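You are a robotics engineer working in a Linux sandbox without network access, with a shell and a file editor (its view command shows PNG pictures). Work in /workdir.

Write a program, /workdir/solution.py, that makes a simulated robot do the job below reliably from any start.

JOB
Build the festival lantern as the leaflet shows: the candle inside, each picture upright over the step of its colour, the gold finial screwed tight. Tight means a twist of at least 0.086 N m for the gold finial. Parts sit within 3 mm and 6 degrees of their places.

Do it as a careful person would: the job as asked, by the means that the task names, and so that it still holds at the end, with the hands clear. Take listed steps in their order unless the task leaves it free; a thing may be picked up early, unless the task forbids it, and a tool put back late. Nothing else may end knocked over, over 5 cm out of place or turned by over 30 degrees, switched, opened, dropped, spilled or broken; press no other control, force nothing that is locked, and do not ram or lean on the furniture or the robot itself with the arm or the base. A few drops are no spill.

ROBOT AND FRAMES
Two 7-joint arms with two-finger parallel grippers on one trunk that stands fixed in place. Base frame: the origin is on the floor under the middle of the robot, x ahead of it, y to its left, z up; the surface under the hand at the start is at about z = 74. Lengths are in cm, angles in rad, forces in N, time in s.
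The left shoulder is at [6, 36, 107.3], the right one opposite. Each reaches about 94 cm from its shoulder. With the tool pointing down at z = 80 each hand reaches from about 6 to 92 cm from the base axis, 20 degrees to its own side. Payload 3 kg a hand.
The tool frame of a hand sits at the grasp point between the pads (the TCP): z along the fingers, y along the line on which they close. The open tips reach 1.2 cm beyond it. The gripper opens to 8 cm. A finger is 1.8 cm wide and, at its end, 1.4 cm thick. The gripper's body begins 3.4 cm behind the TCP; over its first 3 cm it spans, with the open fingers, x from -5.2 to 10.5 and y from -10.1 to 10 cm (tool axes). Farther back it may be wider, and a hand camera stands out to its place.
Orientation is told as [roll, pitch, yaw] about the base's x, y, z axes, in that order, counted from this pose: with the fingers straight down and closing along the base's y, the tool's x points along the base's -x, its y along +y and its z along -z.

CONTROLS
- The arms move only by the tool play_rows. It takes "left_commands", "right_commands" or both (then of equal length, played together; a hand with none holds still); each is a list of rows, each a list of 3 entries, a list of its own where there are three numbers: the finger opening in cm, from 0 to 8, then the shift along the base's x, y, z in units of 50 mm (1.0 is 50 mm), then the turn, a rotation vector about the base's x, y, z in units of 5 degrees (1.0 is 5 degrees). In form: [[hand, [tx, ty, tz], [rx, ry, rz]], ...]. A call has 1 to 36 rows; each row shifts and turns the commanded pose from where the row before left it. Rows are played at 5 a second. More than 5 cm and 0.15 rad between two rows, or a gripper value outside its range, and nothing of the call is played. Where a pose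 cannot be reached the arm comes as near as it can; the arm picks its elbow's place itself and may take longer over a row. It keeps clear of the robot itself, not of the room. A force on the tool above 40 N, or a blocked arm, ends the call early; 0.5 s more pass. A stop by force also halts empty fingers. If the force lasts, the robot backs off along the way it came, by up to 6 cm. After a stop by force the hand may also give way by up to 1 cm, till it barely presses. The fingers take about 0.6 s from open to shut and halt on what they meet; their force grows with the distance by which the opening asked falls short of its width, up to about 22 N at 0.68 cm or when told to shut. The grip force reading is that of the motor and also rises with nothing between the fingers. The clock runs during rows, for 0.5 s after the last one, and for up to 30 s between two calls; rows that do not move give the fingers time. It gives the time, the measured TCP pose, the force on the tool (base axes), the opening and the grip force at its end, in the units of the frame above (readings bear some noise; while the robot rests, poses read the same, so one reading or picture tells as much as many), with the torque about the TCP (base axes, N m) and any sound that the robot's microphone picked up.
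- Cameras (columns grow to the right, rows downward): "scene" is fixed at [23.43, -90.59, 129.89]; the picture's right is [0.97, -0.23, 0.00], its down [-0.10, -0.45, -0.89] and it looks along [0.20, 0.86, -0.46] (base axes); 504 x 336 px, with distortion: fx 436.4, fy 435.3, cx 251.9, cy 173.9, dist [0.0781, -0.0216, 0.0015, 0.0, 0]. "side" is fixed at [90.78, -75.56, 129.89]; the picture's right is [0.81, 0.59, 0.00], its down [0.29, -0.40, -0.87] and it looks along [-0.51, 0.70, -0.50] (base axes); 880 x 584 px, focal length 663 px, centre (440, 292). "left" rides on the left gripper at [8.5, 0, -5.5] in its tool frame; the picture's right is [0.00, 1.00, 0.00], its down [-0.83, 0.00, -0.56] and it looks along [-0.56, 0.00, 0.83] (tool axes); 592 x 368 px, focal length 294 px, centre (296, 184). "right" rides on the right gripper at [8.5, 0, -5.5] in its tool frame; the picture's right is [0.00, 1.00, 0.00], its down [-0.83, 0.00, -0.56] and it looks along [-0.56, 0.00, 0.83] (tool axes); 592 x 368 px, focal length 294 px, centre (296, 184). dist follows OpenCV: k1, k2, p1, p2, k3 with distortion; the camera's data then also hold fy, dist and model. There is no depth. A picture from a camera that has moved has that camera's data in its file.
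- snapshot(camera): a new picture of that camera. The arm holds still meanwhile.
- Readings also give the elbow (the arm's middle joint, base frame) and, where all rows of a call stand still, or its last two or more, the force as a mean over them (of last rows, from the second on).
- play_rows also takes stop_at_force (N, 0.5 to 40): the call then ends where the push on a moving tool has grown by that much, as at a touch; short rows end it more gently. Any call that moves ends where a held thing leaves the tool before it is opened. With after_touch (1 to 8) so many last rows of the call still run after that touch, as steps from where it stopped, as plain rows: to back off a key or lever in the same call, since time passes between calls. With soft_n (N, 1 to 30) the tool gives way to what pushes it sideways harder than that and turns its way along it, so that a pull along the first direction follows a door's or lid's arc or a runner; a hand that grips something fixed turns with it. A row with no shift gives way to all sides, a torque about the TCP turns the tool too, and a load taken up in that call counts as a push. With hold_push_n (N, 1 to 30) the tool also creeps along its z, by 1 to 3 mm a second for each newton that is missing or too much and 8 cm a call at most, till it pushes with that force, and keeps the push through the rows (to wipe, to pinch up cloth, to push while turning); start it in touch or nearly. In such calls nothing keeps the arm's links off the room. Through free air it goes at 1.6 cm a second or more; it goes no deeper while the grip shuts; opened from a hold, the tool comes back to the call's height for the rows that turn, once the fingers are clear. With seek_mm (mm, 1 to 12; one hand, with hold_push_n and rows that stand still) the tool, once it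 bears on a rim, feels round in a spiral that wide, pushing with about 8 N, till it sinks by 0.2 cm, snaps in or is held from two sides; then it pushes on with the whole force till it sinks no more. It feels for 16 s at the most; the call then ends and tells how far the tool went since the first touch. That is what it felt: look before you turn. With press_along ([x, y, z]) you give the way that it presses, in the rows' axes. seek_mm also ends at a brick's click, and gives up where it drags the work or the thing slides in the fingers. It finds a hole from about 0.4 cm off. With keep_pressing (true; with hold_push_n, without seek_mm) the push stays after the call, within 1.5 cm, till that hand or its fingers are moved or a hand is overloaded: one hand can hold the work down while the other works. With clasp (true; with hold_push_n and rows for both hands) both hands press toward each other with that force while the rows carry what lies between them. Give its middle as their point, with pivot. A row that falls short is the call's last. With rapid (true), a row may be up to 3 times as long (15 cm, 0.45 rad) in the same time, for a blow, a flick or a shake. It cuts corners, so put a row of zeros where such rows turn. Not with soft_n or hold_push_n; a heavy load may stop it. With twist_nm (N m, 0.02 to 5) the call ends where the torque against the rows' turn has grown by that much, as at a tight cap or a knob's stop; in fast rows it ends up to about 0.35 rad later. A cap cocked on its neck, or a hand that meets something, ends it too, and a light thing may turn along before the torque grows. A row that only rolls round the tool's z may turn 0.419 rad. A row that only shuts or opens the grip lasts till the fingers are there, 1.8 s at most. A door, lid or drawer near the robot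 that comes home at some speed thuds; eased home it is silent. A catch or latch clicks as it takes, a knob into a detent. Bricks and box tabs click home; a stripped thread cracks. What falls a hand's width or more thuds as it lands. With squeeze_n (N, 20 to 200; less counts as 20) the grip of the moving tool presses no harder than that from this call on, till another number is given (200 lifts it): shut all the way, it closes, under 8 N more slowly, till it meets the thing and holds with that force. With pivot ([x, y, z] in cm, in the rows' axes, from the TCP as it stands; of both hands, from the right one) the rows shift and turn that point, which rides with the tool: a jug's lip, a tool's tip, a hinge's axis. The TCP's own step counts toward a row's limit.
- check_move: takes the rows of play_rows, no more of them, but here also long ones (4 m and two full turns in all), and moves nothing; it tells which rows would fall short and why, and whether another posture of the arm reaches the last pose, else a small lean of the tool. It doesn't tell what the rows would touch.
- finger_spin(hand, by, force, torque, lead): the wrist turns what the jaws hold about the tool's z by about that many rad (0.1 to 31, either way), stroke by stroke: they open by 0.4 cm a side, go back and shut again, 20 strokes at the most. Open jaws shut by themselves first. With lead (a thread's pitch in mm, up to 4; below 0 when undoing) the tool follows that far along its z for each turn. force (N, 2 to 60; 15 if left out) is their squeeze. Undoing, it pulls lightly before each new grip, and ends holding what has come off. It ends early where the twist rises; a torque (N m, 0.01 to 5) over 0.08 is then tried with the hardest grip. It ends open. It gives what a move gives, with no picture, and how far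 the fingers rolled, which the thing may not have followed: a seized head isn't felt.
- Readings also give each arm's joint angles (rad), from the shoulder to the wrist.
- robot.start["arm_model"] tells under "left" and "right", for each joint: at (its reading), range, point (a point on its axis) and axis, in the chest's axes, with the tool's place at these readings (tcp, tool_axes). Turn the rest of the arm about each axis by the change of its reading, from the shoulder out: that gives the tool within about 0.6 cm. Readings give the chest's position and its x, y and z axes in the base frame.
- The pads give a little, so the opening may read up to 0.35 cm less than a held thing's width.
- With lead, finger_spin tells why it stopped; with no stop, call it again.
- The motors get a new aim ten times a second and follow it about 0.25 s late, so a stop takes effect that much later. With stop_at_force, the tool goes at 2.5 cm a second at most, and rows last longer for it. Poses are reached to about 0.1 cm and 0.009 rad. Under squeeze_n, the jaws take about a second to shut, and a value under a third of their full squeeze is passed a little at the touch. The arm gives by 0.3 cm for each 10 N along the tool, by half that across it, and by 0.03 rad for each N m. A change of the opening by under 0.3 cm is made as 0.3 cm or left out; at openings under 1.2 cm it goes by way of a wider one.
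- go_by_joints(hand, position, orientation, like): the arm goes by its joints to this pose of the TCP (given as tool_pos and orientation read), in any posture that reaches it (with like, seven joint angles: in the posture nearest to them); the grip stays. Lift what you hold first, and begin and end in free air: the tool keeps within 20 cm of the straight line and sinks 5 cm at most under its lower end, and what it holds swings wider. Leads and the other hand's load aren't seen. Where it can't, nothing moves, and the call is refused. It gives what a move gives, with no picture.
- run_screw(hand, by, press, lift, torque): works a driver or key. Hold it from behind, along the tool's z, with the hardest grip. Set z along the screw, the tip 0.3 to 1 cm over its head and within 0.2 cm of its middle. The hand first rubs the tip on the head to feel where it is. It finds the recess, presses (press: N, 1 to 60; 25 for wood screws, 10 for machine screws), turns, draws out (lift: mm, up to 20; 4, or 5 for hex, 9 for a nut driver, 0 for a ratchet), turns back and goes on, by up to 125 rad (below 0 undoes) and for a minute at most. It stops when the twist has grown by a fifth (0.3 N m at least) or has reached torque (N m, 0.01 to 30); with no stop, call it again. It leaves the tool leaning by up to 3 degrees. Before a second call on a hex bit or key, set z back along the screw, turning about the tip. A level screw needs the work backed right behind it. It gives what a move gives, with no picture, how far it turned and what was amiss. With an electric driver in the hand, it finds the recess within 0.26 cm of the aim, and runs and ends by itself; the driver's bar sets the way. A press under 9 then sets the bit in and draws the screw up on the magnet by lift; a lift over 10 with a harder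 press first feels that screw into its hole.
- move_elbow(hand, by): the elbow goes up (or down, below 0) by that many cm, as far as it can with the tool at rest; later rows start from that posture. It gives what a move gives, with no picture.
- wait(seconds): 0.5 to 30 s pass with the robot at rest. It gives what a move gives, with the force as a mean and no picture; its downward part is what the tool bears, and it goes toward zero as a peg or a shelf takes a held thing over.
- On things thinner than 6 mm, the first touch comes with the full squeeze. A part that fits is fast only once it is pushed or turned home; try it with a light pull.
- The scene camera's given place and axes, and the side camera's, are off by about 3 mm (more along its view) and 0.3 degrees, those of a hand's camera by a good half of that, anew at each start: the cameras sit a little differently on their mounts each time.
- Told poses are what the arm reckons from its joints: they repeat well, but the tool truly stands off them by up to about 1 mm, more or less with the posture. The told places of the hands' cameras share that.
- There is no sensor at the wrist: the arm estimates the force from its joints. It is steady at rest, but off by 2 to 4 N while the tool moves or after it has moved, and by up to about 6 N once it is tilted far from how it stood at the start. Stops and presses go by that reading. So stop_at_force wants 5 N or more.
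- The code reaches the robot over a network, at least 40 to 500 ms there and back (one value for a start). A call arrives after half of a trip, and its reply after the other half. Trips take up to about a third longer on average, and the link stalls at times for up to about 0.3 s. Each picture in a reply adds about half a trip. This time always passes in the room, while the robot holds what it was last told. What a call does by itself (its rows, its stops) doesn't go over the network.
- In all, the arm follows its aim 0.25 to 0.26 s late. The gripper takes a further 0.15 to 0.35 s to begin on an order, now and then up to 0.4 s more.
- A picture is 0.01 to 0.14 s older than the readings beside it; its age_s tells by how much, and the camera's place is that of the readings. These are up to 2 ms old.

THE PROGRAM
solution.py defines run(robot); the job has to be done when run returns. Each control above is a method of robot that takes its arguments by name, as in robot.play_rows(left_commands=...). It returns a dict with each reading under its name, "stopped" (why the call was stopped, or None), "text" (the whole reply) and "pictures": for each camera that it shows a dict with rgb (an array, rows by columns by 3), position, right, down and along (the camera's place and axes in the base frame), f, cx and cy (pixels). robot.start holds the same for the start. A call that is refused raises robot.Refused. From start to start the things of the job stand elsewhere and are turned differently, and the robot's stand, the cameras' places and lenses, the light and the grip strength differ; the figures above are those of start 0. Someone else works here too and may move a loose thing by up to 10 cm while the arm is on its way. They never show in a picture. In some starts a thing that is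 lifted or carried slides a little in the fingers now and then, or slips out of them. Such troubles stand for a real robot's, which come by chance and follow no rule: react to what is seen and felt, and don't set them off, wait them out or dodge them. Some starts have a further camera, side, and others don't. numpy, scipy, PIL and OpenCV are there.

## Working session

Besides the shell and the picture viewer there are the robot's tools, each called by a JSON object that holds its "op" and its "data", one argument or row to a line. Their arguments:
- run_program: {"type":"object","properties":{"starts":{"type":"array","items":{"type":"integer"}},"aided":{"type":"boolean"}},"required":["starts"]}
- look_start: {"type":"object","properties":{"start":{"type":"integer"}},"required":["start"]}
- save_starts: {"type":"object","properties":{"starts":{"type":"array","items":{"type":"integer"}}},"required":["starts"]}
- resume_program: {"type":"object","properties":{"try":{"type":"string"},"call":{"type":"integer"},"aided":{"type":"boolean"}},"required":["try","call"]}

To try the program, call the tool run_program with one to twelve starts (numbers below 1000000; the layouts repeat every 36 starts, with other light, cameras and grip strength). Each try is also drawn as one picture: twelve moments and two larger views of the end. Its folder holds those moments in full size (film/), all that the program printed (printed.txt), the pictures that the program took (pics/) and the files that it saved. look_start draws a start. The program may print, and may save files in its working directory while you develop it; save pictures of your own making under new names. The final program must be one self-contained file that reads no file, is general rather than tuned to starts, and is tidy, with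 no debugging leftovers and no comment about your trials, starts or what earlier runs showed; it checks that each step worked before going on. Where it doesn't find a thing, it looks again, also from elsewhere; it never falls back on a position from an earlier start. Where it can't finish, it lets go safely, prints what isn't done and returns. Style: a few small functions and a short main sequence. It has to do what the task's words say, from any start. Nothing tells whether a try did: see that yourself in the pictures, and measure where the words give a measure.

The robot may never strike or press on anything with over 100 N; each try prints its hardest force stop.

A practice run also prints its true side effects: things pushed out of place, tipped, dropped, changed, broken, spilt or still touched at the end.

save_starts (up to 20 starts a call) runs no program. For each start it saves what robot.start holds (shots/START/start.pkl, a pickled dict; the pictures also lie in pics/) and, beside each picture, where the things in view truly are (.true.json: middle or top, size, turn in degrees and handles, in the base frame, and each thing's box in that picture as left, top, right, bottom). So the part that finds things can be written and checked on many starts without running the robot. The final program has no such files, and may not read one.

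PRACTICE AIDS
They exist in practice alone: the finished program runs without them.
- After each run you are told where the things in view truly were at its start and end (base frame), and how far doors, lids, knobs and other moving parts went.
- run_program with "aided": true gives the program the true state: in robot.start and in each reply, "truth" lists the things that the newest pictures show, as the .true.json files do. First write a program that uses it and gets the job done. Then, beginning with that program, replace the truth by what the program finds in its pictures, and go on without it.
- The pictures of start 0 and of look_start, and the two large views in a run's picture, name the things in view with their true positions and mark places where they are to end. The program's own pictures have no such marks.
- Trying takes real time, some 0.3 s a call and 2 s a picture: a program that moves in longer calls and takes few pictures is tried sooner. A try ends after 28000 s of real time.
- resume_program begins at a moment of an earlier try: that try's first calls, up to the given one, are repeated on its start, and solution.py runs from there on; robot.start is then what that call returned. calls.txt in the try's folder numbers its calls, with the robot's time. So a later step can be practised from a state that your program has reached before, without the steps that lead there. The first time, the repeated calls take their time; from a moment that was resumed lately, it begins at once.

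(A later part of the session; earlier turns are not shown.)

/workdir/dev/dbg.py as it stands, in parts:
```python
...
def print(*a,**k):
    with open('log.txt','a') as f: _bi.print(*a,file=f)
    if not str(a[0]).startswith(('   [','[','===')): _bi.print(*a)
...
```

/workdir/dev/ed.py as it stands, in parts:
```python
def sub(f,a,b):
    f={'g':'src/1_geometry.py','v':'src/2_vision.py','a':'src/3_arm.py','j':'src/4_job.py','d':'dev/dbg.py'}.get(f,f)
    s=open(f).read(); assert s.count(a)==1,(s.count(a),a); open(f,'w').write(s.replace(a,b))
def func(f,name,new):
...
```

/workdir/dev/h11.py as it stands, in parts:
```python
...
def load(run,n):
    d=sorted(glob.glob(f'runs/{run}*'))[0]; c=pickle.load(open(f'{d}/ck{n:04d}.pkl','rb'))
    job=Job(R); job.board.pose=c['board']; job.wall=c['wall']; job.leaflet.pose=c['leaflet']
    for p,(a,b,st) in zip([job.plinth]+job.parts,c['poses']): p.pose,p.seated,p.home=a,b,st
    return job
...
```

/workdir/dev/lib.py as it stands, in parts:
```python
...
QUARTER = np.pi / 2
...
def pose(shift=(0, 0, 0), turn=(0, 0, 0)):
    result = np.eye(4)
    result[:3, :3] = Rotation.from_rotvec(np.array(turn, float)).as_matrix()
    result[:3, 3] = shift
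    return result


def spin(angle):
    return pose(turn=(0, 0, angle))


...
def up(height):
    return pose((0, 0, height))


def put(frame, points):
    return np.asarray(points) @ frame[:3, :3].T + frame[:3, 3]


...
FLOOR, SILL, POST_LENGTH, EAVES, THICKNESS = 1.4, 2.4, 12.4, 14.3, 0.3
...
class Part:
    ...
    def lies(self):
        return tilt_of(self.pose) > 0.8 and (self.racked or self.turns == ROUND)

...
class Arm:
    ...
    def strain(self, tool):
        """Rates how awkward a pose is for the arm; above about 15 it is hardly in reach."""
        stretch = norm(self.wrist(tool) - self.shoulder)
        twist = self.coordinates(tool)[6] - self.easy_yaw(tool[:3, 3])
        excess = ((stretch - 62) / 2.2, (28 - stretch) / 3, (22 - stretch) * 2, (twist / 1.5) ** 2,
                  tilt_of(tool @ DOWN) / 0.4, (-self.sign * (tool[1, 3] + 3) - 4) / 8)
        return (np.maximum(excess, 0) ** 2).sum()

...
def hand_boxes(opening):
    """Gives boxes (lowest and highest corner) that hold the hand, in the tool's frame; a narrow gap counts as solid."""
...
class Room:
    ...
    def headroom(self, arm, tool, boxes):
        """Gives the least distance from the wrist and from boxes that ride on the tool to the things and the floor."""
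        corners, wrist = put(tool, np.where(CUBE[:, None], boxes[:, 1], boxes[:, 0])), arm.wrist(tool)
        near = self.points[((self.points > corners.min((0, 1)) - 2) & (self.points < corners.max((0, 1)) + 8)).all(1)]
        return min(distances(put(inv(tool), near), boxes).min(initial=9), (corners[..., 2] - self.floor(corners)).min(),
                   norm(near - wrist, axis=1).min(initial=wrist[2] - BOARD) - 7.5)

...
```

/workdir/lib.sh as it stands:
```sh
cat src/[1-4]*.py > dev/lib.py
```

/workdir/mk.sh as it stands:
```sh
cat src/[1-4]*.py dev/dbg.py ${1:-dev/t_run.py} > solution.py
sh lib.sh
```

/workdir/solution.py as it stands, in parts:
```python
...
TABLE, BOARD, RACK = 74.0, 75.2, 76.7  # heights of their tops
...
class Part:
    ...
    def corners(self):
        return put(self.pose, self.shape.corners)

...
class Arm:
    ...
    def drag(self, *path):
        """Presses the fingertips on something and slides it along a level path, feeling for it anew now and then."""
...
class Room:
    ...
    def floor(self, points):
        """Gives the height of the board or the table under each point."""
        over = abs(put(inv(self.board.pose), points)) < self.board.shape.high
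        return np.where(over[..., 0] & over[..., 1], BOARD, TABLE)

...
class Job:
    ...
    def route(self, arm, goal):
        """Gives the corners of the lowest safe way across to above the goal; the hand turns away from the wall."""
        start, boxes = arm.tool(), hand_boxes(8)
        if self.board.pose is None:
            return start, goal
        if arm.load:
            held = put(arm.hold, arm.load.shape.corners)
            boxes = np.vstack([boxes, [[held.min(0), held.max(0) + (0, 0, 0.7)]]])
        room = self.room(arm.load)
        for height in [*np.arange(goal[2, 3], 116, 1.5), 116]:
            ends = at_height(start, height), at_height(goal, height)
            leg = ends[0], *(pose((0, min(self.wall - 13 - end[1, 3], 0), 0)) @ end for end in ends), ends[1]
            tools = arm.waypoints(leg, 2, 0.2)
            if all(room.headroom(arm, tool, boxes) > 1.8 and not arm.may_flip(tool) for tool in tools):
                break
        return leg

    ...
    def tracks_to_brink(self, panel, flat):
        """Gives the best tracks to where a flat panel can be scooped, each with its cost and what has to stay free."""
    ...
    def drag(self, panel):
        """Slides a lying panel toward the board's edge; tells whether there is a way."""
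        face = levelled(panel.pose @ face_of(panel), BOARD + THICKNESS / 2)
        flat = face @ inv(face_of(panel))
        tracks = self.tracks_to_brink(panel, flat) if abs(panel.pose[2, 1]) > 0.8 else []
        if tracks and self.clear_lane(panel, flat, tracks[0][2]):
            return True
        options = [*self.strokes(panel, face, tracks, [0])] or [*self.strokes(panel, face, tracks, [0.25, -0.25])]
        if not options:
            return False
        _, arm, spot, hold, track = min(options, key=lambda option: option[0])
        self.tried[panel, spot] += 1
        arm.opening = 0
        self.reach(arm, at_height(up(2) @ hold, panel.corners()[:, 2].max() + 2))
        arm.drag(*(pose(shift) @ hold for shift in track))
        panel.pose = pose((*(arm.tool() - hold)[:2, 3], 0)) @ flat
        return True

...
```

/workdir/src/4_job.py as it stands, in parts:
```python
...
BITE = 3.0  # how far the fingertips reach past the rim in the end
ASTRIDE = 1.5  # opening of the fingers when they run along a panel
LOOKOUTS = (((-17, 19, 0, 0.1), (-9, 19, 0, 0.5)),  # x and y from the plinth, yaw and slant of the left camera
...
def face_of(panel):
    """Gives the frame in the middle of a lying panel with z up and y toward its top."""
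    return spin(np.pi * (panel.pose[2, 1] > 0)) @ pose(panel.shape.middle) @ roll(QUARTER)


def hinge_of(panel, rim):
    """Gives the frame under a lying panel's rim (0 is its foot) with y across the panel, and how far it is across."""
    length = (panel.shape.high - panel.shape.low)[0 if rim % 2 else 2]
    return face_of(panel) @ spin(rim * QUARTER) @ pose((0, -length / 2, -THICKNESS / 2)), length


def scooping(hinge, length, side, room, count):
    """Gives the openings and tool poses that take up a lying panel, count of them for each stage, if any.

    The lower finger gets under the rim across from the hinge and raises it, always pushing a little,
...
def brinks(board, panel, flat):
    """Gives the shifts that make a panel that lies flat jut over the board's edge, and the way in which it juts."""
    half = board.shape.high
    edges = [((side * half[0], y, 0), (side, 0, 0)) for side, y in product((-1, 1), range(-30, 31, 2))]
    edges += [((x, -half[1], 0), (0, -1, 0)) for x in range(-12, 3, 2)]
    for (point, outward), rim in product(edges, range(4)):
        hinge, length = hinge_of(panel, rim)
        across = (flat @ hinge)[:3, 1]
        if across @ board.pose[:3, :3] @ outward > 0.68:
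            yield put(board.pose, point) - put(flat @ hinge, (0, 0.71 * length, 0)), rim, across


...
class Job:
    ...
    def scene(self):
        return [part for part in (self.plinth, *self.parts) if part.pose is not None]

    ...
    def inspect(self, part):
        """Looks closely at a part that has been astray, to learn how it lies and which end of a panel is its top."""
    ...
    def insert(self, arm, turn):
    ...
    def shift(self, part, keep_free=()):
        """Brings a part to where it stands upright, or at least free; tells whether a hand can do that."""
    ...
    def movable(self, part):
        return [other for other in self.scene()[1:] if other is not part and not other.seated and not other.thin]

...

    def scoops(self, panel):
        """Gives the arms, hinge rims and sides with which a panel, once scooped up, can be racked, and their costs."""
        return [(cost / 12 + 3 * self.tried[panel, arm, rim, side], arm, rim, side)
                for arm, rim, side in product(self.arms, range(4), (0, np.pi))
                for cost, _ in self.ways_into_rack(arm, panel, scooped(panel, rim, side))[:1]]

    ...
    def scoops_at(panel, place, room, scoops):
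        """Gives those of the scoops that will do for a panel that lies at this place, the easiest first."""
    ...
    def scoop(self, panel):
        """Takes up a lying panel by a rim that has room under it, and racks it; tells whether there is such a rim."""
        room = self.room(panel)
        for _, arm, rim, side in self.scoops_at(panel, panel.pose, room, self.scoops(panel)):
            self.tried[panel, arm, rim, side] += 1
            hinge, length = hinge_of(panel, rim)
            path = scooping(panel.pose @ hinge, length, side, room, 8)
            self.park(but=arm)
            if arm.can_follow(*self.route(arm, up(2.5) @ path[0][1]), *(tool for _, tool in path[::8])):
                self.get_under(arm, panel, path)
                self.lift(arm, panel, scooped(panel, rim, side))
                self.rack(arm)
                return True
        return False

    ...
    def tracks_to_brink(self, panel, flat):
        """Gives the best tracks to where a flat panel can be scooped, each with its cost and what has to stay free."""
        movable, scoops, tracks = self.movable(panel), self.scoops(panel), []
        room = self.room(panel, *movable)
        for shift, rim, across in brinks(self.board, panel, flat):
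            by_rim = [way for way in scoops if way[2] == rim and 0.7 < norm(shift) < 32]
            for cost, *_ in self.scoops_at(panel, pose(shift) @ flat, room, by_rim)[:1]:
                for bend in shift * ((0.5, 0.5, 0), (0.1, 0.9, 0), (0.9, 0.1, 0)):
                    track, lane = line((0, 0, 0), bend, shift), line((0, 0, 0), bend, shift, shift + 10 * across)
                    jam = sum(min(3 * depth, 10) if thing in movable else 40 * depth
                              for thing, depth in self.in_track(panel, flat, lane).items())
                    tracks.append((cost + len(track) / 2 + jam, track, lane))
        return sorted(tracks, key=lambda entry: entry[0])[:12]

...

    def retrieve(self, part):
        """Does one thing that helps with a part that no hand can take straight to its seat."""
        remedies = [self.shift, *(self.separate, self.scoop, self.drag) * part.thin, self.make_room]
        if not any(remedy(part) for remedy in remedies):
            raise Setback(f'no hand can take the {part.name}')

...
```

```bash
cd /workdir; cp -r src src_074; cat dev/ed.py; cat > dev/e80.py <<'E'
import sys; sys.path.insert(0,'dev')
from ed import *
func(j,'hinge_of','''def hinge_of(panel, rim):
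    """Gives the frame under a lying panel's rim with y across the panel, and how far it is across.

    A rim is told by its number (0 is the foot) and by how far from its middle it is taken.
    """
    number, aside = rim
    length = (panel.shape.high - panel.shape.low)[0 if number % 2 else 2]
    return face_of(panel) @ spin(number * QUARTER) @ pose((aside, -length / 2, -THICKNESS / 2)), length
''')
sub(j,"for (point, outward), rim in product(edges, range(4)):","for (point, outward), rim in product(edges, RIMS[:4]):")
sub(j,"ASTRIDE = 1.5","RIMS = [(number, aside) for aside in (0, -2.4, 2.4) for number in range(4)]\nASTRIDE = 1.5")
sub(j,"def scoops(self, panel):","def scoops(self, panel, rims):")
sub(j,"""        return [(cost / 12 + 3 * self.tried[panel, arm, rim, side], arm, rim, side)
                for arm, rim, side in product(self.arms, range(4), (0, np.pi))""",
"""        return [(cost / 12 + 3 * abs(rim[1]) + 3 * self.tried[panel, arm, rim, side], arm, rim, side)
                for arm, rim, side in product(self.arms, rims, (0, np.pi))""")
sub(j,"room, self.scoops(panel)):","room, self.scoops(panel, RIMS)):")
sub(j,"self.movable(panel), self.scoops(panel), []","self.movable(panel), self.scoops(panel, RIMS[:4]), []")
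sub(j,'''    def retrieve(self, part):''','''    def uncover(self, part):
        """Racks a panel that lies on a part, while it is still propped up; tells whether it did."""
        wire = put(part.pose, part.shape.wire)
        for panel in [other for other in self.scene() if other.thin and other.lies()]:
            if norm(put(panel.pose, panel.shape.wire)[:, None] - wire, axis=2).min() < 2:
                self.inspect(panel)
                return self.shift(panel) or self.scoop(panel)
        return False

    def retrieve(self, part):''')
sub(j,"""        remedies = [self.shift, *(self.separate, self.scoop, self.drag) * part.thin, self.make_room]
        if not any(remedy(part) for remedy in remedies):""",
"""        remedies = (self.shift, self.separate, self.scoop, self.drag) if part.thin else (self.uncover, self.shift)
        if not any(remedy(part) for remedy in (*remedies, self.make_room)):""")
E
python dev/e80.py; sh lib.sh; cat > dev/h12.py <<'E'
import sys; sys.path.insert(0,'dev')
from h11 import *
job=load('075_start90',15); post,panel=job.parts[2],job.parts[6]
sh=pickle.load(open('runs/075_start90/shots.pkl','rb'))
post.pose=sh[19][-1]['after']
room=job.room(panel)
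t=time.time(); sc=job.scoops(panel,RIMS); print(time.time()-t)
for rim in [(3,-2.4),(3,2.4),(3,3.4),(3,-3.4)]:
    h,l=hinge_of(panel,rim); H=panel.pose@h
    print(rim,'hinge',H[:3,3],'rim',put(H,(0,l,0)))
    for side in (0,np.pi):
        path=scooping(H,l,side,room,1)
        for a in job.arms[1:]:
            print('  ',round(side),a.side,[(int(a.strain(t)),round(float(room.headroom(a,up(.2)@t,hand_boxes(g))),1)) for g,t in path])
print(job.scoops_at(panel,panel.pose,room,sc))
E
python dev/h12.py; diff src_074/4_job.py src/4_job.py | head -70
```

```text
def sub(f,a,b):
    f={'g':'src/1_geometry.py','v':'src/2_vision.py','a':'src/3_arm.py','j':'src/4_job.py','d':'dev/dbg.py'}.get(f,f)
    s=open(f).read(); assert s.count(a)==1,(s.count(a),a); open(f,'w').write(s.replace(a,b))
def func(f,name,new):
    import re
    f={'g':'src/1_geometry.py','v':'src/2_vision.py','a':'src/3_arm.py','j':'src/4_job.py','d':'dev/dbg.py'}.get(f,f)
    L=open(f).read().split('\n'); i=[k for k,l in enumerate(L) if re.match(rf'\s*def {name}\(',l)]; assert len(i)==1,(name,i); i=i[0]
    ind=len(L[i])-len(L[i].lstrip()); j=i+1
    while j<len(L) and (not L[j].strip() or len(L[j])-len(L[j].lstrip())>ind): j+=1
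    while not L[j-1].strip(): j-=1
    L[i:j]=new.strip('\n').split('\n') if new.strip() else []
    open(f,'w').write('\n'.join(L))Traceback (most recent call last):
  File "/workdir/dev/e80.py", line 3, in <module>
    func(j,'hinge_of','''def hinge_of(panel, rim):
         ^
NameError: name 'j' is not defined
Traceback (most recent call last):
  File "/workdir/dev/h12.py", line 7, in <module>
    t=time.time(); sc=job.scoops(panel,RIMS); print(time.time()-t)
                                       ^^^^
NameError: name 'RIMS' is not defined. Did you mean: 'TRIES'?
```

```bash
cd /workdir; sed -i "2a j='j'" dev/e80.py; python dev/e80.py; sh lib.sh; python dev/h12.py
```

```text
1.3484530448913574
(3, -2.4) hinge [78.57  5.09 74.28] rim [75.1  -2.65 76.62]
   0 right [(3, 0.0), (4, 0.0), (5, 1.5), (8, 2.1), (11, 0.8), (7, 0.4)]
   3 right [(4, 0.0), (4, 0.0), (5, 1.5), (9, 2.1), (12, 0.8), (8, 0.4)]
(3, 2.4) hinge [74.19  7.05 74.26] rim [70.72 -0.69 76.6 ]
   0 right [(3, 0.0), (3, 0.0), (3, 1.2), (4, 3.7), (6, 2.0), (4, 0.3)]
   3 right [(4, 0.0), (4, 0.0), (4, 0.0), (5, 0.1), (7, 0.1), (5, 0.0)]
(3, 3.4) hinge [73.27  7.46 74.25] rim [69.8  -0.28 76.6 ]
   0 right [(3, 0.0), (3, -0.3), (3, 1.2), (4, 3.3), (5, 1.8), (4, 0.3)]
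   3 right [(4, 0.0), (4, -0.3), (4, 0.0), (5, 0.1), (7, 0.1), (5, 0.0)]
(3, -3.4) hinge [79.48  4.68 74.28] rim [76.01 -3.06 76.63]
   0 right [(4, 0.0), (4, 0.0), (6, 1.1), (9, 1.4), (13, 0.0), (9, 0.6)]
   3 right [(4, 0.0), (5, 0.0), (6, 1.1), (10, 1.4), (14, 0.0), (9, 0.6)]
[]
```

```bash
cd /workdir; cat >> dev/h12.py <<'E'
print('---')
w=post.shape.wire.copy()
for s in (0.0,0.4,0.7):
    post.shape.wire=w*(s,s,1); room=job.room(panel)
    for rim in [(3,0),(3,2.4),(3,3.0)]:
        h,l=hinge_of(panel,rim); H=panel.pose@h; path=scooping(H,l,0,room,1); a=job.arms[1]
        print(s,rim,[round(float(room.headroom(a,up(.2)@t,hand_boxes(g))),2) for g,t in path])
room=job.room(panel,post); print(job.scoops_at(panel,panel.pose,room,sc))
E
python dev/h12.py | sed -n '/---/,$p'
```

```text
---
0.0 (3, 0) [0.0, 0.3, 2.25, 3.72, 2.04, 1.34]
0.0 (3, 2.4) [0.0, 0.0, 2.24, 3.72, 2.04, 1.34]
0.0 (3, 3.0) [0.0, 0.0, 1.85, 3.64, 2.04, 1.34]
0.4 (3, 0) [0.0, 0.0, 1.87, 3.72, 2.04, 0.95]
0.4 (3, 2.4) [0.0, 0.0, 1.86, 3.72, 2.04, 0.95]
0.4 (3, 3.0) [0.0, 0.0, 1.85, 3.64, 2.04, 0.95]
0.7 (3, 0) [0.0, 0.0, 1.56, 3.72, 2.04, 0.67]
0.7 (3, 2.4) [0.0, 0.0, 1.55, 3.72, 2.04, 0.68]
0.7 (3, 3.0) [0.0, 0.0, 1.54, 3.64, 2.04, 0.68]
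[(np.float64(9.69311964266099), <lib.Arm object at 0x7f7b2d137110>, (3, 0), 0), (np.float64(15.41815852723828), <lib.Arm object at 0x7f7b2d137110>, (3, 0), 3.141592653589793), (np.float64(21.492910985769264), <lib.Arm object at 0x7f7b2d137110>, (3, -2.4), 0), (np.float64(22.940830229968686), <lib.Arm object at 0x7f7b2d137110>, (3, -2.4), 3.141592653589793), (np.float64(26.262445028803594), <lib.Arm object at 0x7f7b1ad6acf0>, (3, 0), 3.141592653589793), (np.float64(31.436367622259578), <lib.Arm object at 0x7f7b1ad6acf0>, (3, 0), 0)]
```

```bash
cd /workdir; cp src_074/*.py src/; cat > dev/e81.py <<'E'
import sys; sys.path.insert(0,'dev')
from ed import *
j='j'
sub(j,'''    def retrieve(self, part):''','''    def uncover(self, part):
        """Does one thing about a panel that lies on a part or right beside it; tells whether it could."""
        wire = put(part.pose, part.shape.wire)
        for panel in [other for other in self.scene() if other.thin and other.lies()]:
            if norm(put(panel.pose, panel.shape.wire)[:, None] - wire, axis=2).min() < 1.5:
                self.inspect(panel)
                return self.shift(panel) or self.scoop(panel) or self.drag(panel)
        return False

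    def retrieve(self, part):''')
sub(j,"""        remedies = [self.shift, *(self.separate, self.scoop, self.drag) * part.thin, self.make_room]
        if not any(remedy(part) for remedy in remedies):""",
"""        remedies = (self.shift, self.separate, self.scoop, self.drag) if part.thin else (self.uncover, self.shift)
        if not any(remedy(part) for remedy in (*remedies, self.make_room)):""")
sub(j,"held.max(0) + (0, 0, 0.7)]]])","held.max(0) + (0, 0, 1.5)]]])  # it may slide down")
E
python dev/e81.py; sh lib.sh; cat > dev/h12.py <<'E'
import sys; sys.path.insert(0,'dev')
from h11 import *
job=load('075_start90',15); post,panel=job.parts[2],job.parts[6]
post.pose=pickle.load(open('runs/075_start90/shots.pkl','rb'))[19][-1]['after']
job.inspect=lambda p:print('inspect',p.name)
job.park=lambda but=None:None
for a in job.arms: a.can_follow=lambda *p:True
job.reach=lambda *a:print('reach',a[1][:3,3])
try: job.retrieve(post)
except Setback as e: print(e)
E
python dev/h12.py; awk 'length>120{print FILENAME": "FNR}' src/*.py; sh mk.sh; (OMP_NUM_THREADS=1 S=a timeout 300 python dev/simu.py 3 2>&1 | tail -4); cat src/[1-4]*.py > solution.py
```

```text
inspect orange panel
The lantern is built and the finial is tight.
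cpu 67
off seat: []
Traceback (most recent call last):
  File "/workdir/dev/h12.py", line 9, in <module>
    try: job.retrieve(post)
         ~~~~~~~~~~~~^^^^^^
  File "/workdir/dev/lib.py", line 1766, in retrieve
    if not any(remedy(part) for remedy in (*remedies, self.make_room)):
           ~~~^^^^^^^^^^^^^^^^^^^^^^^^^^^^^^^^^^^^^^^^^^^^^^^^^^^^^^^^
  File "/workdir/dev/lib.py", line 1766, in <genexpr>
    if not any(remedy(part) for remedy in (*remedies, self.make_room)):
               ~~~~~~^^^^^^
  File "/workdir/dev/lib.py", line 1760, in uncover
    return self.shift(panel) or self.scoop(panel) or self.drag(panel)
                                                     ~~~~~~~~~^^^^^^^
  File "/workdir/dev/lib.py", line 1741, in drag
    if tracks and self.clear_lane(panel, flat, tracks[0][2]):
                  ~~~~~~~~~~~~~~~^^^^^^^^^^^^^^^^^^^^^^^^^^^
  File "/workdir/dev/lib.py", line 1722, in clear_lane
    return any(self.shift(other, [outline + shift for shift in lane[::2]])
               for other in self.movable(panel) if depths[other] > 0.5)
  File "/workdir/dev/lib.py", line 1722, in <genexpr>
    return any(self.shift(other, [outline + shift for shift in lane[::2]])
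               ~~~~~~~~~~^^^^^^^^^^^^^^^^^^^^^^^^^^^^^^^^^^^^^^^^^^^^^^^^^
  File "/workdir/dev/lib.py", line 1589, in shift
    if self.locate(arm, part, backed(part.pose @ grasp, 7)):
       ~~~~~~~~~~~^^^^^^^^^^^^^^^^^^^^^^^^^^^^^^^^^^^^^^^^^
  File "/workdir/dev/lib.py", line 1320, in locate
    self.look_for(arm, part, hover)
    ~~~~~~~~~~~~~^^^^^^^^^^^^^^^^^^
  File "/workdir/dev/lib.py", line 1306, in look_for
    before, views = part.pose, self.look_from_two_sides(arm, hover)
                               ~~~~~~~~~~~~~~~~~~~~~~~~^^^^^^^^^^^^
  File "/workdir/dev/lib.py", line 1300, in look_from_two_sides
    self.travel(arm, tool)
    ~~~~~~~~~~~^^^^^^^^^^^
  File "/workdir/dev/lib.py", line 1188, in travel
    self.cross(arm, goal)
    ~~~~~~~~~~^^^^^^^^^^^
  File "/workdir/dev/lib.py", line 1214, in cross
    arrived = arm.move(*self.route(arm, goal), step=3 if arm.load else 4)
  File "/workdir/dev/lib.py", line 826, in move
    return self.play(self.rows([self.tool() if start is None else start, *path], step), **options)
           ~~~~~~~~~^^^^^^^^^^^^^^^^^^^^^^^^^^^^^^^^^^^^^^^^^^^^^^^^^^^^^^^^^^^^^^^^^^^^^^^^^^^^^^
  File "/workdir/dev/lib.py", line 820, in play
    self.note(self.robot.play_rows(**{f'{self.side}_commands': rows[k:k + 36]}, **options))
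              ^^^^^^^^^^^^^^^^^^^^
AttributeError: type object 'R' has no attribute 'play_rows'
```

```bash
cd /workdir; cat > dev/e82.py <<'E'
import sys; sys.path.insert(0,'dev')
from ed import *
sub('j',"""        tracks = self.tracks_to_brink(panel, flat) if abs(panel.pose[2, 1]) > 0.8 else []
""","""        on_board = self.room().floor(panel.corners()).max() == BOARD
        tracks = self.tracks_to_brink(panel, flat) if on_board and abs(panel.pose[2, 1]) > 0.8 else []
""")
E
python dev/e82.py; sh lib.sh; python dev/h12.py; awk 'length>120{print FILENAME": "FNR}' src/*.py; cat src/[1-4]*.py > solution.py; python -m py_compile solution.py && echo ok; cp solution.py sol_076.py
```

```text
inspect orange panel
no hand can take the post
ok
```

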